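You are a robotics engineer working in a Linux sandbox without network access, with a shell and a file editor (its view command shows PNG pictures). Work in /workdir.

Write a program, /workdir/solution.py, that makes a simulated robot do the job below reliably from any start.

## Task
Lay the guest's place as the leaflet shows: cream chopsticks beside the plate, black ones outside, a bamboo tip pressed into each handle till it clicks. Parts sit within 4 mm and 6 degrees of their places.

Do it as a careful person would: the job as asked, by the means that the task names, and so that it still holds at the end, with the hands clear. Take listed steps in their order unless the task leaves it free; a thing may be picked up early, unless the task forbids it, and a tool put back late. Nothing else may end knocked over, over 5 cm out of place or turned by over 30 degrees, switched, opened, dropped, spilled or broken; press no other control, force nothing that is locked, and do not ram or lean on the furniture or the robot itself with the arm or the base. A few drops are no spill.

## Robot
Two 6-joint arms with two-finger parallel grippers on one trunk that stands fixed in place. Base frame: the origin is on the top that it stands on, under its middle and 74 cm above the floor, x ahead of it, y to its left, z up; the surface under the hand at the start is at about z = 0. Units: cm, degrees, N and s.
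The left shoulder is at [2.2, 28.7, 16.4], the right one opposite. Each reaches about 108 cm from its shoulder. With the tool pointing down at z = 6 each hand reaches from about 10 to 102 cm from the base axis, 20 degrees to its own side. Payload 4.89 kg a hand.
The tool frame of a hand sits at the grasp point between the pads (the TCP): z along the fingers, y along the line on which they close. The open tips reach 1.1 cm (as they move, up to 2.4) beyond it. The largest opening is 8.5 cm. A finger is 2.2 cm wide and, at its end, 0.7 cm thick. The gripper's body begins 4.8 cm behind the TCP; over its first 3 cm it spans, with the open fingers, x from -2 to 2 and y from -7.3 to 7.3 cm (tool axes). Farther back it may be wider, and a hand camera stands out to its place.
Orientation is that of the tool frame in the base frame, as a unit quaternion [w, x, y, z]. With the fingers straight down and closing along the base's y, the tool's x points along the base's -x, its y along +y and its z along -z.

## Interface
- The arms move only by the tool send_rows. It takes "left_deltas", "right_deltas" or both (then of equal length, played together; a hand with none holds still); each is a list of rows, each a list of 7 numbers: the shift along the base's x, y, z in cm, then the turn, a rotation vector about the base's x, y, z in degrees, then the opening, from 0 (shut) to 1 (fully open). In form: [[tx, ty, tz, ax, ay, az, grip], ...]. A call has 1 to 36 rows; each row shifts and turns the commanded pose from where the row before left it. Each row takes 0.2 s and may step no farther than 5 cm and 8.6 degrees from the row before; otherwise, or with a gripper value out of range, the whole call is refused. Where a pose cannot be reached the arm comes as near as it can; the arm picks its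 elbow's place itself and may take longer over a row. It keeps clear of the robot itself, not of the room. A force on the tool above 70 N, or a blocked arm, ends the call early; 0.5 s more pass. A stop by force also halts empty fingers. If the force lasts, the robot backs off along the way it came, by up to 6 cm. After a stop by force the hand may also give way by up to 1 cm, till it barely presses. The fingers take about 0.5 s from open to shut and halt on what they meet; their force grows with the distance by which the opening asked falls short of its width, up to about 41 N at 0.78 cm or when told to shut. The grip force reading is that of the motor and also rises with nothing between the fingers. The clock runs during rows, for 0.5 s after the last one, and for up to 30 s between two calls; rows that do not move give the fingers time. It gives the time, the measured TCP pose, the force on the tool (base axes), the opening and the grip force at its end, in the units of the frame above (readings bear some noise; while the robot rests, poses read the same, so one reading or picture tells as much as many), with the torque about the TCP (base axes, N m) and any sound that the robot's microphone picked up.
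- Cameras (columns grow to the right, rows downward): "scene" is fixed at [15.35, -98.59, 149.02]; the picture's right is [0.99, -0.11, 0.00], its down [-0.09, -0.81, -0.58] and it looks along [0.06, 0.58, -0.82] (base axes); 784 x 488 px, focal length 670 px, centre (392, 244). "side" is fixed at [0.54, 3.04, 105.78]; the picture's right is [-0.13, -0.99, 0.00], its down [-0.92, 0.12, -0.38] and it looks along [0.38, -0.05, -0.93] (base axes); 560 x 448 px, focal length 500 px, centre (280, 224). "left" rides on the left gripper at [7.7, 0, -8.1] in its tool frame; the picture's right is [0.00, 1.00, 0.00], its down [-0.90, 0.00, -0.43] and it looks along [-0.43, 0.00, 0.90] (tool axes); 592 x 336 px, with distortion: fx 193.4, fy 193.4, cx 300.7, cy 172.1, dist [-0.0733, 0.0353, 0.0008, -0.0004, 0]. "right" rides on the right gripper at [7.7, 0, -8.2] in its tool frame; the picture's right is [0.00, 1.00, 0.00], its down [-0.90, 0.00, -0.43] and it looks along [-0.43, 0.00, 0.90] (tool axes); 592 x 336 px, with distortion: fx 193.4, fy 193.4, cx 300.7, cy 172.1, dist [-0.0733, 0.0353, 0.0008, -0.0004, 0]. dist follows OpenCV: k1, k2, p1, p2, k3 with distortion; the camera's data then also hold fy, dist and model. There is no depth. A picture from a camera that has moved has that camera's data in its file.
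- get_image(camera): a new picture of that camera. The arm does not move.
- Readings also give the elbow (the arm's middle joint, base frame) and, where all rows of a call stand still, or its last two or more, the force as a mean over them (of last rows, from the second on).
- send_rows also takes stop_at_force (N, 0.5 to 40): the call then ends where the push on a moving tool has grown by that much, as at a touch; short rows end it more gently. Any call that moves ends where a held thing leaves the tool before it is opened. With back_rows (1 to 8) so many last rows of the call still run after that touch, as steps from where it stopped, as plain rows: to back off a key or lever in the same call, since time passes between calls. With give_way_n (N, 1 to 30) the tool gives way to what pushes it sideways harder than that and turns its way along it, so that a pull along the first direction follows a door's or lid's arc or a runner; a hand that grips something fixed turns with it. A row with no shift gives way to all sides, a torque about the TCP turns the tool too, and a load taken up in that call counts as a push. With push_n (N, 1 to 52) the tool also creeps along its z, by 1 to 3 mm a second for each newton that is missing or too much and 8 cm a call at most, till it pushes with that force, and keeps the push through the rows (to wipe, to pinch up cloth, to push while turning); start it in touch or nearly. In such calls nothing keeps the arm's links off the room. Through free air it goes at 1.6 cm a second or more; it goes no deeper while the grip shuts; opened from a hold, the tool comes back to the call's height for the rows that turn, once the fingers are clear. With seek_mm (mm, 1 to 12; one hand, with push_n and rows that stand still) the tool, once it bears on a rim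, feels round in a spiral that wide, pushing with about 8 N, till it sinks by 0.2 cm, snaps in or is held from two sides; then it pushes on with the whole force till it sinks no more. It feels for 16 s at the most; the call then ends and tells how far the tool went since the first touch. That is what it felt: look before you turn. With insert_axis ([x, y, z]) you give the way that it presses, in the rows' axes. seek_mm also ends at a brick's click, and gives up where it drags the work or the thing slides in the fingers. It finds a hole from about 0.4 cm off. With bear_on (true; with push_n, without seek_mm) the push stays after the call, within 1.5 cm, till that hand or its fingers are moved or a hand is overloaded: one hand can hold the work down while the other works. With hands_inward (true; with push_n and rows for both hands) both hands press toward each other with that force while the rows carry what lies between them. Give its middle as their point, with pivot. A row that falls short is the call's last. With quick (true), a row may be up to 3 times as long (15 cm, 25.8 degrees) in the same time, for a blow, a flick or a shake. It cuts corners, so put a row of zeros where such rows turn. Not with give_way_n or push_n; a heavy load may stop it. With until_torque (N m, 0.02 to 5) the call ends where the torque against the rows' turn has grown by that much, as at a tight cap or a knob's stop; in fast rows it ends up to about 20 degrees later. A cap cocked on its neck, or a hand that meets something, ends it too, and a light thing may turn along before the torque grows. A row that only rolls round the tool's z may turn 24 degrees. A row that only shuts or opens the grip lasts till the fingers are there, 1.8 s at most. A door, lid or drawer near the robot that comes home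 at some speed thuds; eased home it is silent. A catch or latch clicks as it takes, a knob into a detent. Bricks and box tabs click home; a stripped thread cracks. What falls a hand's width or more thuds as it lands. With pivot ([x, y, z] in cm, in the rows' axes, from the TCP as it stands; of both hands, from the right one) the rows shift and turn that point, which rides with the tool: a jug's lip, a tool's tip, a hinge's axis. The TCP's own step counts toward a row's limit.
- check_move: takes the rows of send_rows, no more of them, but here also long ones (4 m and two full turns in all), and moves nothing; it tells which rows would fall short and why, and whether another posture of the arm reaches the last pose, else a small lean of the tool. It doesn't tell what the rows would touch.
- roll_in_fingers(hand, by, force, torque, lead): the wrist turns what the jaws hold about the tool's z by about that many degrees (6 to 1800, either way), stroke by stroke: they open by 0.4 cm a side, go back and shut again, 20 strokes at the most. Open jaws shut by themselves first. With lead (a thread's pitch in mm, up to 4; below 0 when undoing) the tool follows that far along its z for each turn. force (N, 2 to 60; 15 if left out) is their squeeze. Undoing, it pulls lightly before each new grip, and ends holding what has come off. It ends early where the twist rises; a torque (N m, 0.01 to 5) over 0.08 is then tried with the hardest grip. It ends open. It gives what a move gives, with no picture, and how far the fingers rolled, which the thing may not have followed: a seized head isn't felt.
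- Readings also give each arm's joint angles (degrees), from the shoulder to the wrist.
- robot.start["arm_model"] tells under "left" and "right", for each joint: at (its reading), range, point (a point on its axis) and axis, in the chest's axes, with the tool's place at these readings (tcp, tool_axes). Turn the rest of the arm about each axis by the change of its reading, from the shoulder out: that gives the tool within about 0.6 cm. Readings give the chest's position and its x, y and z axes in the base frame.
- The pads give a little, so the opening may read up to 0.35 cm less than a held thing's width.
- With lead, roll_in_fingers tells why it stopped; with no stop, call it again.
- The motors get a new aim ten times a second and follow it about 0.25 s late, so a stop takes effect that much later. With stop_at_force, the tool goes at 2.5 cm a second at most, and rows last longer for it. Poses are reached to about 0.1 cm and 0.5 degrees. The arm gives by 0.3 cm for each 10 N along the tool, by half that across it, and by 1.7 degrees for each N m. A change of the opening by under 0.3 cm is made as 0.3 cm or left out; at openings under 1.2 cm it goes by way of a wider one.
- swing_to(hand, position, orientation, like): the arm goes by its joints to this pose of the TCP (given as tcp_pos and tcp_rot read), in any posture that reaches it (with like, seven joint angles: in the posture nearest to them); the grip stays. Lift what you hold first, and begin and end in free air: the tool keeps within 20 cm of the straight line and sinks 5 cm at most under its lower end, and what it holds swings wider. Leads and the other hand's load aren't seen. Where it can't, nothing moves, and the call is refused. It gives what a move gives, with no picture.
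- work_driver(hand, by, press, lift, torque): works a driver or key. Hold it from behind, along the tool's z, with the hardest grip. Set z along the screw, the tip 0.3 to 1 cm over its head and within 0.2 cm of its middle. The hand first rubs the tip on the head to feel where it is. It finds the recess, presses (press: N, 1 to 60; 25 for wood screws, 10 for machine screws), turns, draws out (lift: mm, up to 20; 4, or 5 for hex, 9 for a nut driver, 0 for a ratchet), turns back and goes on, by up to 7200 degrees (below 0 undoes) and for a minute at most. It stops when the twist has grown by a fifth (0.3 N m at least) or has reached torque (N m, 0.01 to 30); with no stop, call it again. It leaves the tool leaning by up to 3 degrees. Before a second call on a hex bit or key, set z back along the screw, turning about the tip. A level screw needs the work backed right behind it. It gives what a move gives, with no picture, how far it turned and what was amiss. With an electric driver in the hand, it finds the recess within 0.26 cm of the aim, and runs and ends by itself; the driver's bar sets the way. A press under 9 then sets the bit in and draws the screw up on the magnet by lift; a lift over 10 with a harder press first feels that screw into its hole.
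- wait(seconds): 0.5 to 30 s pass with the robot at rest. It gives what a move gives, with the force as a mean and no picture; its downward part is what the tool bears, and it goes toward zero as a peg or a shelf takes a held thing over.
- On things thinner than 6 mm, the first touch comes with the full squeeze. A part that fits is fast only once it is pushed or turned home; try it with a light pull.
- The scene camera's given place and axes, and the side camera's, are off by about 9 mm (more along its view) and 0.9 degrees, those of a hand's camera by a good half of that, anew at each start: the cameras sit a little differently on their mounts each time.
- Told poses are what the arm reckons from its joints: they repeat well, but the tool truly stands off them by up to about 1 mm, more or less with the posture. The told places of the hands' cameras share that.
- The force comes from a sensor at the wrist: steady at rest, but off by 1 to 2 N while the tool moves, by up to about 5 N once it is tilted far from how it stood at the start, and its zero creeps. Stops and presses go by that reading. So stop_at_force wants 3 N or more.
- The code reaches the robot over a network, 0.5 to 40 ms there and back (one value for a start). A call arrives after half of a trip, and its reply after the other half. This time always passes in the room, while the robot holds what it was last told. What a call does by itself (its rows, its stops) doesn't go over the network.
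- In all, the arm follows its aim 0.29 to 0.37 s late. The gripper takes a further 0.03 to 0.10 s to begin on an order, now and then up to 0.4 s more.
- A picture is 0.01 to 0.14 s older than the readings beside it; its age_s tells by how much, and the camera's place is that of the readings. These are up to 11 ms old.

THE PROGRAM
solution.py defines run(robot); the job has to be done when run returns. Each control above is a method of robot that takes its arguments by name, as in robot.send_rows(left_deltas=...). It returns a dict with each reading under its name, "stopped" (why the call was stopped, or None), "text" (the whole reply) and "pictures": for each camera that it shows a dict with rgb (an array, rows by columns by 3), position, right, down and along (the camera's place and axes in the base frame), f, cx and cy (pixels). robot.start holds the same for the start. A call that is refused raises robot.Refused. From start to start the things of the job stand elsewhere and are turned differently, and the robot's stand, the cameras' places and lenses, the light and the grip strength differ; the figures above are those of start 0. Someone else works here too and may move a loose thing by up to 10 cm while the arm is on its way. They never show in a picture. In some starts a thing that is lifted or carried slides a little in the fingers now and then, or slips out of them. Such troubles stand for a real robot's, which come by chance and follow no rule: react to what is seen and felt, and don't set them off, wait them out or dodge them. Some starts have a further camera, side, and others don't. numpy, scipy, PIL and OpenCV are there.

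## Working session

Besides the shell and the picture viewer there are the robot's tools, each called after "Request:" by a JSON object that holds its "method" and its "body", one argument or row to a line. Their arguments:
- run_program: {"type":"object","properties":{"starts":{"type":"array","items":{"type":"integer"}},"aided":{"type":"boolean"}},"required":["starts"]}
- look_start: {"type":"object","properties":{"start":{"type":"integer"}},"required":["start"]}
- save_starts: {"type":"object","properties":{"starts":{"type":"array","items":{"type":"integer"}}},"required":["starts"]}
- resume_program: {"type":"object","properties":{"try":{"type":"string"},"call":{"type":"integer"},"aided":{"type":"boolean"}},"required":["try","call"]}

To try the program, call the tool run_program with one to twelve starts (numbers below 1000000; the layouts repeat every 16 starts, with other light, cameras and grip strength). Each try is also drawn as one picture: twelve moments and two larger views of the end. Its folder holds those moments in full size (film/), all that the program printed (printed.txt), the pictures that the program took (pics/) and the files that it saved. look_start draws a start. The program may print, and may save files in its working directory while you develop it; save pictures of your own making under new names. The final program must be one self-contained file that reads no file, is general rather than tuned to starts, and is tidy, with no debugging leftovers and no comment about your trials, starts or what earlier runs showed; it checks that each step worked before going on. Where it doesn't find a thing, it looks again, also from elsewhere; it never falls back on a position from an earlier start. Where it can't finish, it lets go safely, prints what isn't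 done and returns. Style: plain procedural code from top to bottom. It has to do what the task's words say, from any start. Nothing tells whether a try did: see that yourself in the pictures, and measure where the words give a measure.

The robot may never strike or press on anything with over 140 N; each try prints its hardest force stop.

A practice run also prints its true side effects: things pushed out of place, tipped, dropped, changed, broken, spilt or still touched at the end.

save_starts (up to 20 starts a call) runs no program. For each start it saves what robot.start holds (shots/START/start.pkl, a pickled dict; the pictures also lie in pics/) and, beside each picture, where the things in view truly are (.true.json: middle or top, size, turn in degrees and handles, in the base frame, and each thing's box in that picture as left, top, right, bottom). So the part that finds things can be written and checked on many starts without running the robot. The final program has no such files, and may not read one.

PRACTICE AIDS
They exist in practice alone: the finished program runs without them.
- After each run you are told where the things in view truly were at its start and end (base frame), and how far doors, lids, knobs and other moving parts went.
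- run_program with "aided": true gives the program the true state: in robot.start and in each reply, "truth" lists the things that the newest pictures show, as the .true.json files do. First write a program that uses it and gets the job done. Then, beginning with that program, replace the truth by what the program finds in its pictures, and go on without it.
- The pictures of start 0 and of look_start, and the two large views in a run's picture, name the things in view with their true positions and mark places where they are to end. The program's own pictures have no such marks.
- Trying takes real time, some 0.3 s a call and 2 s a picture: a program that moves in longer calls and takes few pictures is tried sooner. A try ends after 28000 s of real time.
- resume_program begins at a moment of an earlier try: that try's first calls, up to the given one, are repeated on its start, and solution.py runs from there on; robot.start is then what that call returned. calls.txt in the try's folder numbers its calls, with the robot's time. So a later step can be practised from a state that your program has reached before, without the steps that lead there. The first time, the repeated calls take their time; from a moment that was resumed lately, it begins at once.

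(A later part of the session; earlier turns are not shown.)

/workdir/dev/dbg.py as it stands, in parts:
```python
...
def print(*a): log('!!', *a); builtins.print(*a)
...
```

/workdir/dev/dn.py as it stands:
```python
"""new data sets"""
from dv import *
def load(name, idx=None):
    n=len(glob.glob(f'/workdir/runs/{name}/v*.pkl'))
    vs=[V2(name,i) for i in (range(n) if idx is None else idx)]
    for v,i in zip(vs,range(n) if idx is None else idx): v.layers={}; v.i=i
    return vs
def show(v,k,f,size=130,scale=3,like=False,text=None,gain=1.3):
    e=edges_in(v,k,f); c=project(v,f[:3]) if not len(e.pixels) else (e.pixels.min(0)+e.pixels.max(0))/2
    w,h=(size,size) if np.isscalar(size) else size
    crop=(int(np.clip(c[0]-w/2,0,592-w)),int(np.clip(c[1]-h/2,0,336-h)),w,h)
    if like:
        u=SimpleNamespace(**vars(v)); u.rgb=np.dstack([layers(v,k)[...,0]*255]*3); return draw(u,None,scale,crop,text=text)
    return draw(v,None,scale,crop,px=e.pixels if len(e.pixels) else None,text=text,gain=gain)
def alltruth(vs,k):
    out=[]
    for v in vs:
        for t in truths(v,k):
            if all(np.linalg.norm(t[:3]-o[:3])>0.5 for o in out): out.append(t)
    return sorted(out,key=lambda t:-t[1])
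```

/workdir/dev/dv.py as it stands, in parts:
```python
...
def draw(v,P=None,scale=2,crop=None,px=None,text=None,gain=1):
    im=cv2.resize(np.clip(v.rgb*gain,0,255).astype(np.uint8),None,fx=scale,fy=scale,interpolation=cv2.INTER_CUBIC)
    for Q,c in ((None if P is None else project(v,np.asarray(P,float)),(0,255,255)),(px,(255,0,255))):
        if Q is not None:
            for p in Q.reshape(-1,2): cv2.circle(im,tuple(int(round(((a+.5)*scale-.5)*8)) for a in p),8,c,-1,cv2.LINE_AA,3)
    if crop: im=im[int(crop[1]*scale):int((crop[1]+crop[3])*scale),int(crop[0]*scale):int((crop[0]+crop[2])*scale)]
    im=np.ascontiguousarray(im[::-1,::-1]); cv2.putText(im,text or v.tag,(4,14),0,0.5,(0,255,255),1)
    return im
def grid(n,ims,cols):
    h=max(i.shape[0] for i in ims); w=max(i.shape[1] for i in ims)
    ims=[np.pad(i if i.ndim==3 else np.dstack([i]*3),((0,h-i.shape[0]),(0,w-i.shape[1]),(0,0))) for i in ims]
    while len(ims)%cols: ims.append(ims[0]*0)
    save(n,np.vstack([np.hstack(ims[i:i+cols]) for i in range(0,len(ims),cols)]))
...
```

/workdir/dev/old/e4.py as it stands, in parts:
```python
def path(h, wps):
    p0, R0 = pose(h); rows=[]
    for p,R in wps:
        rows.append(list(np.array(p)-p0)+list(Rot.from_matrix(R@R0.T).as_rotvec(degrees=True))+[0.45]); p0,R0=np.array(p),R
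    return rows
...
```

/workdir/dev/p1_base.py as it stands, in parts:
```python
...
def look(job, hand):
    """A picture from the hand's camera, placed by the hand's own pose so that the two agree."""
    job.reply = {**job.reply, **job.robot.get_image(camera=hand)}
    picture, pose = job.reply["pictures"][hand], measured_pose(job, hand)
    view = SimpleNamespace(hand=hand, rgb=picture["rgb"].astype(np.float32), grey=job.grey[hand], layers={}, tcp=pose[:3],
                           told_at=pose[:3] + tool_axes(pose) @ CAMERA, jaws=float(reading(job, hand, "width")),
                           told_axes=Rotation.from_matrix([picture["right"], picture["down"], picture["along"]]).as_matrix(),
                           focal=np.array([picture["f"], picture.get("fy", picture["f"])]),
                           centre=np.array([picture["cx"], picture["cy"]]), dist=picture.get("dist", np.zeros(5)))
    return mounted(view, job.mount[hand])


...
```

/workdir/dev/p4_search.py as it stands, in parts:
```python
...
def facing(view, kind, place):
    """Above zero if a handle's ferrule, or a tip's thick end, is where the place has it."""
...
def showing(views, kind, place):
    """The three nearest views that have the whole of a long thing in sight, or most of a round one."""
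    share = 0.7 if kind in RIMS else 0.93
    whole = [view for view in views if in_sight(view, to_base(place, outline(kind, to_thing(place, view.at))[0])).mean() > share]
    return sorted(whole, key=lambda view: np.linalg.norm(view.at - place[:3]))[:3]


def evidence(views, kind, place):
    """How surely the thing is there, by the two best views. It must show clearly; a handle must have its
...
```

Request:
{"method": "run_program", "body": {
  "starts": [2,3,4,5,6,8,9,10,11,12,13,15],
  "aided": true
}}

```text
start 2: the program ran to its end; ended at 1380 s after 877 calls; force stops 0; side effects: none; picture: runs/020_start2/film.png
truly, at the start (base frame, cm): lacquer place board middle [37.6, 9.5, 0.7], turned -90.0 degrees; chopstick rest middle [25.4, 44.8, 1.4], turned -88.0 degrees; bone plate middle [42.5, 42.2, 1.7], turned -88.0 degrees; handleless cup middle [30.6, 34.0, 3.1], turned -88.0 degrees; cream chopstick handle middle [30.8, -14.9, 2.2], turned -91.0 degrees; cream chopstick handle middle [30.7, -19.9, 2.2], turned -91.0 degrees; black chopstick handle middle [30.6, -24.9, 2.2], turned -91.0 degrees; black chopstick handle middle [30.5, -29.9, 2.2], turned -91.0 degrees; bamboo tip middle [45.9, -15.3, 2.0], turned -91.0 degrees; bamboo tip middle [45.8, -20.3, 2.0], turned -91.0 degrees; bamboo tip middle [45.7, -25.2, 2.0], turned -91.0 degrees; bamboo tip middle [45.6, -30.3, 2.0], turned -91.0 degrees; place setting leaflet middle [65.3, 10.9, 13.3], turned -93.0 degrees; chopstick tray middle [36.6, -22.6, 1.1], turned -91.0 degrees; china tray middle [36.5, 42.0, 0.7], turned -88.0 degrees
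truly, at the end (base frame, cm): lacquer place board middle [37.6, 9.5, 0.7], turned -90.0 degrees; chopstick rest middle [25.4, 44.8, 1.4], turned -88.0 degrees; bone plate middle [42.5, 42.2, 1.7], turned -88.0 degrees; handleless cup middle [30.6, 34.0, 3.1], turned -88.0 degrees; cream chopstick handle middle [30.8, -14.9, 2.2], turned -91.0 degrees; cream chopstick handle middle [30.7, -19.9, 2.2], turned -91.0 degrees; black chopstick handle middle [30.6, -24.9, 2.2], turned -91.0 degrees; black chopstick handle middle [30.5, -29.9, 2.2], turned -91.0 degrees; bamboo tip middle [45.9, -15.3, 2.0], turned -91.0 degrees; bamboo tip middle [45.8, -20.3, 2.0], turned -91.0 degrees; bamboo tip middle [45.7, -25.2, 2.0], turned -91.0 degrees; bamboo tip middle [45.6, -30.3, 2.0], turned -91.0 degrees; chopstick tray middle [36.6, -22.6, 1.1], turned -91.0 degrees; china tray middle [36.5, 42.0, 0.7], turned -88.0 degrees; place setting leaflet middle [65.3, 10.9, 13.3], turned -93.0 degrees
Setback: not found: cream handle 2, black handle 4.
Setback: not found: cream handle 2, black handle 4.
Setback: not found: cream handle 2, black handle 4.
Setback: not found: cream handle 2, black handle 4.
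Setback: not found: black handle 4.
Setback: not found: cream handle 2, black handle 4.
Setback: not found: cream handle 1, cream handle 2, black handle 4.
Traceback (most recent call last):
  File "solution.py", line 1223, in run
    try: _run(spy)
         ~~~~^^^^^
  File "solution.py", line 1096, in run
    if work(job):
       ~~~~^^^^^
  File "solution.py", line 1076, in work
    survey(job)
    ~~~~~~^^^^^
  File "solution.py", line 1179, in survey
    if STOP_AFTER_SURVEY: raise SystemError('stop')
                          ^^^^^^^^^^^^^^^^^^^^^^^^^
SystemError: stop

calls {'send_rows': 309, 'check_move': 307, 'get_image': 261} real 2642 cpu 860

start 3: the program ran to its end; ended at 879 s after 578 calls; force stops 0; side effects: none; picture: runs/020_start3/film.png
truly, at the start (base frame, cm): lacquer place board middle [32.2, 3.7, 0.7], turned -91.0 degrees; chopstick rest middle [24.0, 40.5, 1.4], turned -84.0 degrees; bone plate middle [41.2, 39.0, 1.7], turned -84.0 degrees; handleless cup middle [29.8, 30.1, 3.1], turned -84.0 degrees; cream chopstick handle middle [24.8, -21.6, 2.2], turned -90.0 degrees; cream chopstick handle middle [24.9, -26.6, 2.2], turned -90.0 degrees; black chopstick handle middle [24.9, -31.6, 2.2], turned -90.0 degrees; black chopstick handle middle [24.9, -36.6, 2.2], turned -90.0 degrees; bamboo tip middle [39.9, -21.6, 2.0], turned -89.0 degrees; bamboo tip middle [40.0, -26.6, 2.0], turned -89.0 degrees; bamboo tip middle [40.0, -31.5, 2.0], turned -90.0 degrees; bamboo tip middle [40.0, -36.6, 2.0], turned -89.0 degrees; place setting leaflet middle [60.8, -0.1, 13.3], turned -89.0 degrees; chopstick tray middle [30.8, -29.1, 1.1], turned -90.0 degrees; china tray middle [35.2, 38.4, 0.7], turned -84.0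 degrees
truly, at the end (base frame, cm): lacquer place board middle [32.2, 3.7, 0.7], turned -91.0 degrees; chopstick rest middle [24.0, 40.5, 1.4], turned -84.0 degrees; bone plate middle [41.2, 39.0, 1.7], turned -84.0 degrees; handleless cup middle [29.8, 30.1, 3.1], turned -84.0 degrees; cream chopstick handle middle [24.8, -21.6, 2.2], turned -90.0 degrees; cream chopstick handle middle [24.9, -26.6, 2.2], turned -90.0 degrees; black chopstick handle middle [24.9, -31.6, 2.2], turned -90.0 degrees; black chopstick handle middle [24.9, -36.6, 2.2], turned -90.0 degrees; bamboo tip middle [39.9, -21.6, 2.0], turned -89.0 degrees; bamboo tip middle [40.0, -26.6, 2.0], turned -89.0 degrees; bamboo tip middle [40.0, -31.5, 2.0], turned -90.0 degrees; bamboo tip middle [40.0, -36.6, 2.0], turned -89.0 degrees; chopstick tray middle [30.8, -29.1, 1.1], turned -90.0 degrees; china tray middle [35.2, 38.4, 0.7], turned -84.0 degrees; red napkin middle [51.5, -83.8, 2.3], its own corners [[47.6, -81.2, 0.1], [51.3, -93.6, 0.1], [55.9, -82.3, 3.9], [54.9, -72.1, 0.4]], 18% lying open
Setback: not found: black handle 4.
Setback: not found: black handle 4.
Setback: not found: black handle 4.
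Setback: not found: black handle 4.
Traceback (most recent call last):
  File "solution.py", line 1223, in run
    try: _run(spy)
         ~~~~^^^^^
  File "solution.py", line 1096, in run
    if work(job):
       ~~~~^^^^^
  File "solution.py", line 1076, in work
    survey(job)
    ~~~~~~^^^^^
  File "solution.py", line 1179, in survey
    if STOP_AFTER_SURVEY: raise SystemError('stop')
                          ^^^^^^^^^^^^^^^^^^^^^^^^^
SystemError: stop

calls {'send_rows': 204, 'check_move': 202, 'get_image': 172} real 1735 cpu 487

start 4: the program ran to its end; ended at 67 s after 60 calls; force stops 0; side effects: none; picture: runs/020_start4/film.png
truly, at the start (base frame, cm): lacquer place board middle [31.0, 4.3, 0.7], turned -92.0 degrees; chopstick rest middle [23.6, 42.5, 1.4], turned -91.0 degrees; bone plate middle [40.6, 39.0, 1.7], turned -91.0 degrees; handleless cup middle [28.3, 31.4, 3.1], turned -91.0 degrees; cream chopstick handle middle [26.3, -20.2, 2.2], turned -92.0 degrees; cream chopstick handle middle [26.2, -25.2, 2.2], turned -92.0 degrees; black chopstick handle middle [26.0, -30.2, 2.2], turned -92.0 degrees; black chopstick handle middle [25.8, -35.2, 2.2], turned -92.0 degrees; bamboo tip middle [41.4, -20.8, 2.0], turned -92.0 degrees; bamboo tip middle [41.2, -25.8, 2.0], turned -92.0 degrees; bamboo tip middle [41.1, -30.7, 2.0], turned -92.0 degrees; bamboo tip middle [40.9, -35.8, 2.0], turned -92.0 degrees; place setting leaflet middle [61.1, -0.7, 13.3], turned -90.0 degrees; chopstick tray middle [32.0, -27.9, 1.1], turned -92.0 degrees
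truly, at the end (base frame, cm): lacquer place board middle [31.0, 4.3, 0.7], turned -92.0 degrees; chopstick rest middle [23.6, 42.5, 1.4], turned -91.0 degrees; bone plate middle [40.6, 39.0, 1.7], turned -91.0 degrees; handleless cup middle [28.3, 31.4, 3.1], turned -91.0 degrees; cream chopstick handle middle [26.3, -20.2, 2.2], turned -92.0 degrees; cream chopstick handle middle [26.2, -25.2, 2.2], turned -92.0 degrees; black chopstick handle middle [26.0, -30.2, 2.2], turned -92.0 degrees; black chopstick handle middle [25.8, -35.2, 2.2], turned -92.0 degrees; bamboo tip middle [41.4, -20.8, 2.0], turned -92.0 degrees; bamboo tip middle [41.2, -25.8, 2.0], turned -92.0 degrees; bamboo tip middle [41.1, -30.7, 2.0], turned -92.0 degrees; bamboo tip middle [40.9, -35.8, 2.0], turned -92.0 degrees; chopstick tray middle [32.0, -27.9, 1.1], turned -92.0 degrees; china tray middle [34.6, 39.1, 0.7], turned -91.0 degrees
Traceback (most recent call last):
  File "solution.py", line 1223, in run
    try: _run(spy)
         ~~~~^^^^^
  File "solution.py", line 1096, in run
    if work(job):
       ~~~~^^^^^
  File "solution.py", line 1076, in work
    survey(job)
    ~~~~~~^^^^^
  File "solution.py", line 1179, in survey
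    if STOP_AFTER_SURVEY: raise SystemError('stop')
                          ^^^^^^^^^^^^^^^^^^^^^^^^^
SystemError: stop

calls {'send_rows': 22, 'check_move': 20, 'get_image': 18} real 353 cpu 50

start 5: the program ran to its end; ended at 131 s after 100 calls; force stops 0; side effects: none; picture: runs/020_start5/film.png
truly, at the start (base frame, cm): lacquer place board middle [33.0, 2.5, 0.7], turned -91.0 degrees; chopstick rest middle [20.5, 37.2, 1.4], turned -87.0 degrees; bone plate middle [37.6, 34.9, 1.7], turned -87.0 degrees; handleless cup middle [25.9, 26.5, 3.1], turned -87.0 degrees; cream chopstick handle middle [27.2, -21.0, 2.2], turned -90.0 degrees; cream chopstick handle middle [27.2, -26.0, 2.2], turned -90.0 degrees; black chopstick handle middle [27.2, -31.0, 2.2], turned -90.0 degrees; black chopstick handle middle [27.2, -36.0, 2.2], turned -90.0 degrees; bamboo tip middle [42.3, -21.0, 2.0], turned -90.0 degrees; bamboo tip middle [42.3, -26.0, 2.0], turned -90.0 degrees; bamboo tip middle [42.3, -30.9, 2.0], turned -90.0 degrees; bamboo tip middle [42.3, -36.0, 2.0], turned -90.0 degrees; place setting leaflet middle [61.0, 1.5, 13.3], turned -90.0 degrees; chopstick tray middle [33.1, -28.5, 1.1], turned -90.0 degrees; china tray middle [31.6, 34.6, 0.7], turned -87.0 degrees
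truly, at the end (base frame, cm): lacquer place board middle [33.0, 2.5, 0.7], turned -91.0 degrees; chopstick rest middle [20.5, 37.2, 1.4], turned -87.0 degrees; bone plate middle [37.6, 34.9, 1.7], turned -87.0 degrees; handleless cup middle [25.9, 26.5, 3.1], turned -87.0 degrees; cream chopstick handle middle [27.2, -21.0, 2.2], turned -90.0 degrees; cream chopstick handle middle [27.2, -26.0, 2.2], turned -90.0 degrees; black chopstick handle middle [27.2, -31.0, 2.2], turned -90.0 degrees; black chopstick handle middle [27.2, -36.0, 2.2], turned -90.0 degrees; bamboo tip middle [42.3, -21.0, 2.0], turned -90.0 degrees; bamboo tip middle [42.3, -26.0, 2.0], turned -90.0 degrees; bamboo tip middle [42.3, -30.9, 2.0], turned -90.0 degrees; bamboo tip middle [42.3, -36.0, 2.0], turned -90.0 degrees; chopstick tray middle [33.1, -28.5, 1.1], turned -90.0 degrees; china tray middle [31.6, 34.6, 0.7], turned -87.0 degrees; place setting leaflet middle [61.0, 1.5, 13.3], turned -90.0 degrees
Traceback (most recent call last):
  File "solution.py", line 1223, in run
    try: _run(spy)
         ~~~~^^^^^
  File "solution.py", line 1096, in run
    if work(job):
       ~~~~^^^^^
  File "solution.py", line 1076, in work
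    survey(job)
    ~~~~~~^^^^^
  File "solution.py", line 1179, in survey
    if STOP_AFTER_SURVEY: raise SystemError('stop')
                          ^^^^^^^^^^^^^^^^^^^^^^^^^
SystemError: stop

calls {'send_rows': 36, 'check_move': 34, 'get_image': 30} real 532 cpu 86

start 6: the program ran to its end; ended at 127 s after 100 calls; force stops 0; side effects: none; picture: runs/020_start6/film.png
truly, at the start (base frame, cm): lacquer place board middle [37.2, 3.3, 0.7], turned -94.0 degrees; chopstick rest middle [25.7, 41.5, 1.4], turned -88.0 degrees; bone plate middle [42.8, 39.1, 1.7], turned -88.0 degrees; handleless cup middle [31.0, 30.8, 3.1], turned -88.0 degrees; cream chopstick handle middle [32.1, -21.8, 2.2], turned -90.0 degrees; cream chopstick handle middle [32.1, -26.8, 2.2], turned -90.0 degrees; black chopstick handle middle [32.1, -31.8, 2.2], turned -90.0 degrees; black chopstick handle middle [32.1, -36.8, 2.2], turned -90.0 degrees; bamboo tip middle [47.2, -21.8, 2.0], turned -90.0 degrees; bamboo tip middle [47.2, -26.8, 2.0], turned -90.0 degrees; bamboo tip middle [47.2, -31.7, 2.0], turned -90.0 degrees; bamboo tip middle [47.2, -36.8, 2.0], turned -90.0 degrees; place setting leaflet middle [63.6, 3.5, 13.3], turned -90.0 degrees; chopstick tray middle [38.0, -29.3, 1.1], turned -90.0 degrees
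truly, at the end (base frame, cm): lacquer place board middle [37.2, 3.3, 0.7], turned -94.0 degrees; chopstick rest middle [25.7, 41.5, 1.4], turned -88.0 degrees; bone plate middle [42.8, 39.1, 1.7], turned -88.0 degrees; handleless cup middle [31.0, 30.8, 3.1], turned -88.0 degrees; cream chopstick handle middle [32.1, -21.8, 2.2], turned -90.0 degrees; cream chopstick handle middle [32.1, -26.8, 2.2], turned -90.0 degrees; black chopstick handle middle [32.1, -31.8, 2.2], turned -90.0 degrees; black chopstick handle middle [32.1, -36.8, 2.2], turned -90.0 degrees; bamboo tip middle [47.2, -21.8, 2.0], turned -90.0 degrees; bamboo tip middle [47.2, -26.8, 2.0], turned -90.0 degrees; bamboo tip middle [47.2, -31.7, 2.0], turned -90.0 degrees; bamboo tip middle [47.2, -36.8, 2.0], turned -90.0 degrees; chopstick tray middle [38.0, -29.3, 1.1], turned -90.0 degrees; china tray middle [36.8, 38.8, 0.7], turned -88.0 degrees; place setting leaflet middle [63.6, 3.5, 13.3], turned -90.0 degrees
Traceback (most recent call last):
  File "solution.py", line 1223, in run
    try: _run(spy)
         ~~~~^^^^^
  File "solution.py", line 1096, in run
    if work(job):
       ~~~~^^^^^
  File "solution.py", line 1076, in work
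    survey(job)
    ~~~~~~^^^^^
  File "solution.py", line 1179, in survey
    if STOP_AFTER_SURVEY: raise SystemError('stop')
                          ^^^^^^^^^^^^^^^^^^^^^^^^^
SystemError: stop

calls {'send_rows': 36, 'check_move': 34, 'get_image': 30} real 456 cpu 77

start 8: the program did not end by itself; ended at 124 s after 100 calls; force stops 0; side effects: none; picture: runs/020_start8/film.png
truly, at the start (base frame, cm): lacquer place board middle [32.6, 3.8, 0.7], turned -88.0 degrees; chopstick rest middle [23.8, 43.0, 1.4], turned -90.0 degrees; bone plate middle [40.8, 39.8, 1.7], turned -90.0 degrees; handleless cup middle [28.6, 32.0, 3.1], turned -90.0 degrees; cream chopstick handle middle [26.9, -21.6, 2.2], turned -93.0 degrees; cream chopstick handle middle [26.7, -26.6, 2.2], turned -93.0 degrees; black chopstick handle middle [26.5, -31.6, 2.2], turned -93.0 degrees; black chopstick handle middle [26.2, -36.6, 2.2], turned -93.0 degrees; bamboo tip middle [42.0, -22.4, 2.0], turned -93.0 degrees; bamboo tip middle [41.8, -27.4, 2.0], turned -93.0 degrees; bamboo tip middle [41.6, -32.3, 2.0], turned -93.0 degrees; bamboo tip middle [41.3, -37.3, 2.0], turned -93.0 degrees; place setting leaflet middle [59.7, 2.0, 13.3], turned -92.0 degrees; chopstick tray middle [32.5, -29.4, 1.1], turned -93.0 degrees; china tray middle [34.8, 39.8, 0.7], turned -90.0 degrees
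truly, at the end (base frame, cm): lacquer place board middle [32.6, 3.8, 0.7], turned -88.0 degrees; chopstick rest middle [23.8, 43.0, 1.4], turned -90.0 degrees; bone plate middle [40.8, 39.8, 1.7], turned -90.0 degrees; handleless cup middle [28.6, 32.0, 3.1], turned -90.0 degrees; cream chopstick handle middle [26.9, -21.6, 2.2], turned -93.0 degrees; cream chopstick handle middle [26.7, -26.6, 2.2], turned -93.0 degrees; black chopstick handle middle [26.5, -31.6, 2.2], turned -93.0 degrees; black chopstick handle middle [26.2, -36.6, 2.2], turned -93.0 degrees; bamboo tip middle [42.0, -22.4, 2.0], turned -93.0 degrees; bamboo tip middle [41.8, -27.4, 2.0], turned -93.0 degrees; bamboo tip middle [41.6, -32.3, 2.0], turned -93.0 degrees; bamboo tip middle [41.3, -37.3, 2.0], turned -93.0 degrees; chopstick tray middle [32.5, -29.4, 1.1], turned -93.0 degrees; china tray middle [34.8, 39.8, 0.7], turned -90.0 degrees; place setting leaflet middle [59.7, 2.0, 13.3], turned -92.0 degrees

start 9: the program ran to its end; ended at 192 s after 134 calls; force stops 0; side effects: none; picture: runs/020_start9/film.png
truly, at the start (base frame, cm): lacquer place board middle [32.6, 8.5, 0.7], turned -90.0 degrees; chopstick rest middle [23.6, 48.5, 1.4], turned -96.0 degrees; bone plate middle [40.2, 43.5, 1.7], turned -96.0 degrees; handleless cup middle [27.2, 37.0, 3.1], turned -96.0 degrees; cream chopstick handle middle [25.0, -16.4, 2.2], turned -93.0 degrees; cream chopstick handle middle [24.8, -21.4, 2.2], turned -93.0 degrees; black chopstick handle middle [24.5, -26.4, 2.2], turned -93.0 degrees; black chopstick handle middle [24.3, -31.4, 2.2], turned -93.0 degrees; bamboo tip middle [40.1, -17.2, 2.0], turned -93.0 degrees; bamboo tip middle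 [39.9, -22.2, 2.0], turned -93.0 degrees; bamboo tip middle [39.6, -27.1, 2.0], turned -93.0 degrees; bamboo tip middle [39.4, -32.2, 2.0], turned -93.0 degrees; place setting leaflet middle [59.2, 3.3, 13.3], turned -87.0 degrees; chopstick tray middle [30.6, -24.2, 1.1], turned -93.0 degrees; china tray middle [34.2, 44.1, 0.7], turned -96.0 degrees
truly, at the end (base frame, cm): lacquer place board middle [32.6, 8.5, 0.7], turned -90.0 degrees; chopstick rest middle [23.6, 48.5, 1.4], turned -96.0 degrees; bone plate middle [40.2, 43.5, 1.7], turned -96.0 degrees; handleless cup middle [27.2, 37.0, 3.1], turned -96.0 degrees; cream chopstick handle middle [25.0, -16.4, 2.2], turned -93.0 degrees; cream chopstick handle middle [24.8, -21.4, 2.2], turned -93.0 degrees; black chopstick handle middle [24.5, -26.4, 2.2], turned -93.0 degrees; black chopstick handle middle [24.3, -31.4, 2.2], turned -93.0 degrees; bamboo tip middle [40.1, -17.2, 2.0], turned -93.0 degrees; bamboo tip middle [39.9, -22.2, 2.0], turned -93.0 degrees; bamboo tip middle [39.6, -27.1, 2.0], turned -93.0 degrees; bamboo tip middle [39.4, -32.2, 2.0], turned -93.0 degrees; chopstick tray middle [30.6, -24.2, 1.1], turned -93.0 degrees; china tray middle [34.2, 44.1, 0.7], turned -96.0 degrees; red napkin middle [51.5, -78.9, 2.3], its own corners [[47.6, -76.2, 0.1], [51.3, -88.6, 0.1], [55.8, -77.3, 3.9], [54.8, -67.1, 0.4]], 18% lying open
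Traceback (most recent call last):
  File "solution.py", line 1223, in run
    try: _run(spy)
         ~~~~^^^^^
  File "solution.py", line 1096, in run
    if work(job):
       ~~~~^^^^^
  File "solution.py", line 1076, in work
    survey(job)
    ~~~~~~^^^^^
  File "solution.py", line 1179, in survey
    if STOP_AFTER_SURVEY: raise SystemError('stop')
                          ^^^^^^^^^^^^^^^^^^^^^^^^^
SystemError: stop

calls {'send_rows': 48, 'check_move': 46, 'get_image': 40} real 621 cpu 116

start 10: the program ran to its end; ended at 64 s after 60 calls; force stops 0; side effects: none; picture: runs/020_start10/film.png
truly, at the start (base frame, cm): lacquer place board middle [35.1, -1.6, 0.7], turned -95.0 degrees; chopstick rest middle [24.6, 35.2, 1.4], turned -91.0 degrees; bone plate middle [41.5, 31.6, 1.7], turned -91.0 degrees; handleless cup middle [29.2, 24.1, 3.1], turned -91.0 degrees; cream chopstick handle middle [32.1, -26.0, 2.2], turned -90.0 degrees; cream chopstick handle middle [32.1, -31.0, 2.2], turned -90.0 degrees; black chopstick handle middle [32.1, -36.0, 2.2], turned -90.0 degrees; black chopstick handle middle [32.1, -41.0, 2.2], turned -90.0 degrees; bamboo tip middle [47.3, -26.0, 2.0], turned -90.0 degrees; bamboo tip middle [47.3, -31.0, 2.0], turned -90.0 degrees; bamboo tip middle [47.3, -36.0, 2.0], turned -90.0 degrees; bamboo tip middle [47.3, -41.0, 2.0], turned -90.0 degrees; place setting leaflet middle [66.4, 1.4, 13.3], turned -89.0 degrees; chopstick tray middle [38.1, -33.5, 1.1], turned -90.0 degrees; china tray middle [35.5, 31.7, 0.7], turned -91.0 degrees
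truly, at the end (base frame, cm): lacquer place board middle [35.1, -1.6, 0.7], turned -95.0 degrees; chopstick rest middle [24.6, 35.2, 1.4], turned -91.0 degrees; bone plate middle [41.5, 31.6, 1.7], turned -91.0 degrees; handleless cup middle [29.2, 24.1, 3.1], turned -91.0 degrees; cream chopstick handle middle [32.1, -26.0, 2.2], turned -90.0 degrees; cream chopstick handle middle [32.1, -31.0, 2.2], turned -90.0 degrees; black chopstick handle middle [32.1, -36.0, 2.2], turned -90.0 degrees; black chopstick handle middle [32.1, -41.0, 2.2], turned -90.0 degrees; bamboo tip middle [47.3, -26.0, 2.0], turned -90.0 degrees; bamboo tip middle [47.3, -31.0, 2.0], turned -90.0 degrees; bamboo tip middle [47.3, -36.0, 2.0], turned -90.0 degrees; bamboo tip middle [47.3, -41.0, 2.0], turned -90.0 degrees; chopstick tray middle [38.1, -33.5, 1.1], turned -90.0 degrees; china tray middle [35.5, 31.7, 0.7], turned -91.0 degrees
Traceback (most recent call last):
  File "solution.py", line 1223, in run
    try: _run(spy)
         ~~~~^^^^^
  File "solution.py", line 1096, in run
    if work(job):
       ~~~~^^^^^
  File "solution.py", line 1076, in work
    survey(job)
    ~~~~~~^^^^^
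  File "solution.py", line 1179, in survey
    if STOP_AFTER_SURVEY: raise SystemError('stop')
                          ^^^^^^^^^^^^^^^^^^^^^^^^^
SystemError: stop

calls {'send_rows': 22, 'check_move': 20, 'get_image': 18} real 262 cpu 40

start 11: the program ran to its end; ended at 66 s after 60 calls; force stops 0; side effects: none; picture: runs/020_start11/film.png
truly, at the start (base frame, cm): lacquer place board middle [32.3, 3.3, 0.7], turned -89.0 degrees; chopstick rest middle [23.7, 41.2, 1.4], turned -83.0 degrees; bone plate middle [41.0, 40.1, 1.7], turned -83.0 degrees; handleless cup middle [29.8, 30.9, 3.1], turned -83.0 degrees; cream chopstick handle middle [27.1, -21.0, 2.2], turned -90.0 degrees; cream chopstick handle middle [27.1, -26.0, 2.2], turned -90.0 degrees; black chopstick handle middle [27.1, -31.0, 2.2], turned -90.0 degrees; black chopstick handle middle [27.1, -36.0, 2.2], turned -90.0 degrees; bamboo tip middle [42.3, -21.0, 2.0], turned -90.0 degrees; bamboo tip middle [42.3, -26.0, 2.0], turned -90.0 degrees; bamboo tip middle [42.3, -31.0, 2.0], turned -90.0 degrees; bamboo tip middle [42.3, -36.0, 2.0], turned -90.0 degrees; place setting leaflet middle [61.3, -0.3, 13.3], turned -91.0 degrees; chopstick tray middle [33.1, -28.5, 1.1], turned -90.0 degrees; china tray middle [35.0, 39.4, 0.7], turned -83.0 degrees
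truly, at the end (base frame, cm): lacquer place board middle [32.3, 3.3, 0.7], turned -89.0 degrees; chopstick rest middle [23.7, 41.2, 1.4], turned -83.0 degrees; bone plate middle [41.0, 40.1, 1.7], turned -83.0 degrees; handleless cup middle [29.8, 30.9, 3.1], turned -83.0 degrees; cream chopstick handle middle [27.1, -21.0, 2.2], turned -90.0 degrees; cream chopstick handle middle [27.1, -26.0, 2.2], turned -90.0 degrees; black chopstick handle middle [27.1, -31.0, 2.2], turned -90.0 degrees; black chopstick handle middle [27.1, -36.0, 2.2], turned -90.0 degrees; bamboo tip middle [42.3, -21.0, 2.0], turned -90.0 degrees; bamboo tip middle [42.3, -26.0, 2.0], turned -90.0 degrees; bamboo tip middle [42.3, -31.0, 2.0], turned -90.0 degrees; bamboo tip middle [42.3, -36.0, 2.0], turned -90.0 degrees; chopstick tray middle [33.1, -28.5, 1.1], turned -90.0 degrees; china tray middle [35.0, 39.4, 0.7], turned -83.0 degrees
Traceback (most recent call last):
  File "solution.py", line 1223, in run
    try: _run(spy)
         ~~~~^^^^^
  File "solution.py", line 1096, in run
    if work(job):
       ~~~~^^^^^
  File "solution.py", line 1076, in work
    survey(job)
    ~~~~~~^^^^^
  File "solution.py", line 1179, in survey
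    if STOP_AFTER_SURVEY: raise SystemError('stop')
                          ^^^^^^^^^^^^^^^^^^^^^^^^^
SystemError: stop

calls {'send_rows': 22, 'check_move': 20, 'get_image': 18} real 343 cpu 48

start 12: the program ran to its end; ended at 1879 s after 1135 calls; force stops 0; side effects: none; picture: runs/020_start12/film.png
truly, at the start (base frame, cm): lacquer place board middle [32.2, 3.3, 0.7], turned -90.0 degrees; chopstick rest middle [19.8, 43.7, 1.4], turned -91.0 degrees; bone plate middle [36.8, 40.2, 1.7], turned -91.0 degrees; handleless cup middle [24.4, 32.6, 3.1], turned -91.0 degrees; cream chopstick handle middle [24.5, -22.0, 2.2], turned -88.0 degrees; cream chopstick handle middle [24.7, -27.0, 2.2], turned -88.0 degrees; black chopstick handle middle [24.9, -32.0, 2.2], turned -88.0 degrees; black chopstick handle middle [25.0, -37.0, 2.2], turned -88.0 degrees; bamboo tip middle [39.6, -21.6, 2.0], turned -88.0 degrees; bamboo tip middle [39.8, -26.6, 2.0], turned -88.0 degrees; bamboo tip middle [39.9, -31.5, 2.0], turned -88.0 degrees; bamboo tip middle [40.1, -36.6, 2.0], turned -88.0 degrees; place setting leaflet middle [59.0, -2.0, 13.3], turned -87.0 degrees
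truly, at the end (base frame, cm): lacquer place board middle [32.2, 3.3, 0.7], turned -90.0 degrees; chopstick rest middle [19.8, 43.7, 1.4], turned -91.0 degrees; bone plate middle [36.8, 40.2, 1.7], turned -91.0 degrees; handleless cup middle [24.4, 32.6, 3.1], turned -91.0 degrees; cream chopstick handle middle [24.5, -22.0, 2.2], turned -88.0 degrees; cream chopstick handle middle [24.7, -27.0, 2.2], turned -88.0 degrees; black chopstick handle middle [24.9, -32.0, 2.2], turned -88.0 degrees; black chopstick handle middle [25.0, -37.0, 2.2], turned -88.0 degrees; bamboo tip middle [39.6, -21.6, 2.0], turned -88.0 degrees; bamboo tip middle [39.8, -26.6, 2.0], turned -88.0 degrees; bamboo tip middle [39.9, -31.5, 2.0], turned -88.0 degrees; bamboo tip middle [40.1, -36.6, 2.0], turned -88.0 degrees; china tray middle [30.8, 40.3, 0.7], turned -91.0 degrees; red napkin middle [51.5, -83.9, 2.3], its own corners [[47.6, -81.2, 0.1], [51.3, -93.6, 0.1], [55.8, -82.3, 3.9], [54.8, -72.1, 0.4]], 18% lying open; chopstick tray middle [30.7, -29.4, 1.1], turned -88.0 degrees
Setback: not found: cream handle 2.
Setback: not found: cream handle 2, black handle 4.
Setback: not found: cream handle 2, black handle 3, black handle 4.
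Setback: not found: cream handle 2.
Setback: not found: cream handle 2.
Setback: not found: cream handle 1, cream handle 2.
Setback: not found: cream handle 2.
Setback: not found: cream handle 1, cream handle 2.
Setback: not found: cream handle 1, cream handle 2.
Setback: not found: cream handle 2.
Not done: chopstick rest, cream handle 1, cream handle 2, black handle 3, black handle 4, tip 1, tip 2, tip 3, tip 4, cup, plate.
calls {'send_rows': 400, 'check_move': 398, 'get_image': 337} real 3460 cpu 1324

start 13: the program ran to its end; ended at 128 s after 100 calls; force stops 0; side effects: none; picture: runs/020_start13/film.png
truly, at the start (base frame, cm): lacquer place board middle [32.6, 3.5, 0.7], turned -90.0 degrees; chopstick rest middle [19.5, 38.9, 1.4], turned -89.0 degrees; bone plate middle [36.6, 36.1, 1.7], turned -89.0 degrees; handleless cup middle [24.6, 28.0, 3.1], turned -89.0 degrees; cream chopstick handle middle [27.1, -21.0, 2.2], turned -90.0 degrees; cream chopstick handle middle [27.1, -26.0, 2.2], turned -90.0 degrees; black chopstick handle middle [27.1, -31.0, 2.2], turned -90.0 degrees; black chopstick handle middle [27.1, -36.0, 2.2], turned -90.0 degrees; bamboo tip middle [42.3, -21.0, 2.0], turned -90.0 degrees; bamboo tip middle [42.3, -26.0, 2.0], turned -90.0 degrees; bamboo tip middle [42.3, -31.0, 2.0], turned -90.0 degrees; bamboo tip middle [42.3, -36.0, 2.0], turned -90.0 degrees; place setting leaflet middle [59.5, 4.3, 13.3], turned -90.0 degrees; chopstick tray middle [33.1, -28.5, 1.1], turned -90.0 degrees; china tray middle [30.6, 36.0, 0.7], turned -89.0 degrees
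truly, at the end (base frame, cm): lacquer place board middle [32.6, 3.5, 0.7], turned -90.0 degrees; chopstick rest middle [19.5, 38.9, 1.4], turned -89.0 degrees; bone plate middle [36.6, 36.1, 1.7], turned -89.0 degrees; handleless cup middle [24.6, 28.0, 3.1], turned -89.0 degrees; cream chopstick handle middle [27.1, -21.0, 2.2], turned -90.0 degrees; cream chopstick handle middle [27.1, -26.0, 2.2], turned -90.0 degrees; black chopstick handle middle [27.1, -31.0, 2.2], turned -90.0 degrees; black chopstick handle middle [27.1, -36.0, 2.2], turned -90.0 degrees; bamboo tip middle [42.3, -21.0, 2.0], turned -90.0 degrees; bamboo tip middle [42.3, -26.0, 2.0], turned -90.0 degrees; bamboo tip middle [42.3, -31.0, 2.0], turned -90.0 degrees; bamboo tip middle [42.3, -36.0, 2.0], turned -90.0 degrees; chopstick tray middle [33.1, -28.5, 1.1], turned -90.0 degrees; china tray middle [30.6, 36.0, 0.7], turned -89.0 degrees; place setting leaflet middle [59.5, 4.3, 13.3], turned -90.0 degrees
Traceback (most recent call last):
  File "solution.py", line 1223, in run
    try: _run(spy)
         ~~~~^^^^^
  File "solution.py", line 1096, in run
    if work(job):
       ~~~~^^^^^
  File "solution.py", line 1076, in work
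    survey(job)
    ~~~~~~^^^^^
  File "solution.py", line 1179, in survey
    if STOP_AFTER_SURVEY: raise SystemError('stop')
                          ^^^^^^^^^^^^^^^^^^^^^^^^^
SystemError: stop

calls {'send_rows': 36, 'check_move': 34, 'get_image': 30} real 484 cpu 73

start 15: the program ran to its end; ended at 186 s after 134 calls; force stops 0; side effects: none; picture: runs/020_start15/film.png
truly, at the start (base frame, cm): lacquer place board middle [32.9, 4.4, 0.7], turned -88.0 degrees; chopstick rest middle [23.2, 43.2, 1.4], turned -96.0 degrees; bone plate middle [39.8, 38.3, 1.7], turned -96.0 degrees; handleless cup middle [26.8, 31.8, 3.1], turned -96.0 degrees; cream chopstick handle middle [24.5, -22.3, 2.2], turned -86.0 degrees; cream chopstick handle middle [24.8, -27.3, 2.2], turned -86.0 degrees; black chopstick handle middle [25.1, -32.3, 2.2], turned -86.0 degrees; black chopstick handle middle [25.5, -37.3, 2.2], turned -86.0 degrees; bamboo tip middle [39.5, -21.3, 2.0], turned -86.0 degrees; bamboo tip middle [39.9, -26.3, 2.0], turned -86.0 degrees; bamboo tip middle [40.2, -31.2, 2.0], turned -86.0 degrees; bamboo tip middle [40.5, -36.3, 2.0], turned -86.0 degrees; place setting leaflet middle [60.7, -0.3, 13.3], turned -90.0 degrees; china tray middle [33.8, 38.9, 0.7], turned -96.0 degrees; chopstick tray middle [30.9, -29.4, 1.1], turned -86.0 degrees
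truly, at the end (base frame, cm): lacquer place board middle [32.9, 4.4, 0.7], turned -88.0 degrees; chopstick rest middle [23.2, 43.2, 1.4], turned -96.0 degrees; bone plate middle [39.8, 38.3, 1.7], turned -96.0 degrees; handleless cup middle [26.8, 31.8, 3.1], turned -96.0 degrees; cream chopstick handle middle [24.5, -22.3, 2.2], turned -86.0 degrees; cream chopstick handle middle [24.8, -27.3, 2.2], turned -86.0 degrees; black chopstick handle middle [25.1, -32.3, 2.2], turned -86.0 degrees; black chopstick handle middle [25.5, -37.3, 2.2], turned -86.0 degrees; bamboo tip middle [39.5, -21.3, 2.0], turned -86.0 degrees; bamboo tip middle [39.9, -26.3, 2.0], turned -86.0 degrees; bamboo tip middle [40.2, -31.2, 2.0], turned -86.0 degrees; bamboo tip middle [40.5, -36.3, 2.0], turned -86.0 degrees; chopstick tray middle [30.9, -29.4, 1.1], turned -86.0 degrees; china tray middle [33.8, 38.9, 0.7], turned -96.0 degrees; red napkin middle [51.5, -83.8, 2.3], its own corners [[47.6, -81.2, 0.1], [51.3, -93.6, 0.1], [55.9, -82.3, 3.9], [54.9, -72.1, 0.4]], 18% lying open
Traceback (most recent call last):
  File "solution.py", line 1223, in run
    try: _run(spy)
         ~~~~^^^^^
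  File "solution.py", line 1096, in run
    if work(job):
       ~~~~^^^^^
  File "solution.py", line 1076, in work
    survey(job)
    ~~~~~~^^^^^
  File "solution.py", line 1179, in survey
    if STOP_AFTER_SURVEY: raise SystemError('stop')
                          ^^^^^^^^^^^^^^^^^^^^^^^^^
SystemError: stop

calls {'send_rows': 48, 'check_move': 46, 'get_image': 40} real 604 cpu 100
```

```bash
cd /workdir; free -m; ls runs/020_start8 | head -3; tail -3 runs/020_start8/log.txt; cat runs/020_start8/printed.txt | tail -5; cat runs/020_start8/calls.txt | tail -2 | cut -c1-200; cd dev; cat > /tmp/a.py <<'E'
import sys; sys.path.insert(0,'/workdir/dev')
from dn import *
ims=[]
for name in ('020_start12','020_start2','020_start3','020_start5'):
    vs=[v for v in load(name,range(18)) if v.by[0]=='sweep']
    for k in ('cream','black'):
        for t in alltruth(vs,k):
            print(name,k,t,[(v.i,round(evidence([v],k,t),2),round(facing(v,k,t),2)) for v in vs if showing([v],k,t)])
    if name in('020_start12','020_start2'): ims+=[draw(v,scale=1) for v in vs[6:9]]
grid('a',ims,2)
E
python3 /tmp/a.py | sed 's/np.float64//g; s/np.float32//g'
```

```text
               total        used        free      shared  buff/cache   available
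Mem:            3984         339        3157          13         713        3645
Swap:              0           0           0
calls.txt
film
film.png
  [v027 right sweep survey call 94]
  [v028 right sweep survey call 97]
  [v029 right sweep survey call 100]
99 124.3 s send_rows
100 124.3 s get_image
020_start12 cream [ 24.5 -22.    2.2   2.    0. ] [(15, (0.63), (0.07)), (16, (0.45), (-0.06))]
020_start12 cream [ 24.7 -27.    2.2   2.    0. ] [(15, (1.33), (0.83)), (16, (0.29), (-0.09))]
020_start12 black [ 24.9 -32.    2.2   2.    0. ] [(16, (0.22), (0.09)), (17, (0.18), (0.05))]
020_start12 black [ 25.  -37.    2.2   2.    0. ] [(16, (0.33), (0.18)), (17, (0.08), (0.08))]
020_start2 cream [ 30.8 -14.9   2.2  -1.    0. ] [(14, (1.42), (0.81)), (15, (0.72), (0.01)), (16, (0.6), (0.03))]
020_start2 cream [ 30.7 -19.9   2.2  -1.    0. ] [(15, (1.44), (0.84)), (16, (0.62), (-0.05))]
020_start2 black [ 30.6 -24.9   2.2  -1.    0. ] [(15, (1.01), (0.87)), (16, (0.37), (0.14)), (17, (0.2), (0.02))]
020_start2 black [ 30.5 -29.9   2.2  -1.    0. ] [(16, (1.03), (0.85)), (17, (0.26), (0.01))]
020_start3 cream [ 24.8 -21.6   2.2   0.    0. ] [(15, (0.81), (0.18)), (16, (0.34), (0.0))]
020_start3 cream [ 24.9 -26.6   2.2   0.    0. ] [(15, (1.22), (0.84)), (16, (0.27), (-0.06))]
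020_start3 black [ 24.9 -31.6   2.2   0.    0. ] [(16, (0.54), (0.28)), (17, (0.21), (0.13))]
020_start3 black [ 24.9 -36.6   2.2   0.    0. ] [(16, (0.81), (0.4)), (17, (0.24), (0.16))]
020_start5 cream [ 27.2 -21.    2.2   0.    0. ] [(14, (1.31), (0.75)), (15, (0.95), (0.21)), (16, (1.29), (0.56))]
020_start5 cream [ 27.2 -26.    2.2   0.    0. ] [(15, (1.42), (0.76)), (16, (0.69), (0.06))]
020_start5 black [ 27.2 -31.    2.2   0.    0. ] [(15, (0.9), (0.77)), (16, (0.54), (0.31)), (17, (0.8), (0.49))]
020_start5 black [ 27.2 -36.    2.2   0.    0. ] [(16, (0.99), (0.62)), (17, (0.55), (0.27))]
```

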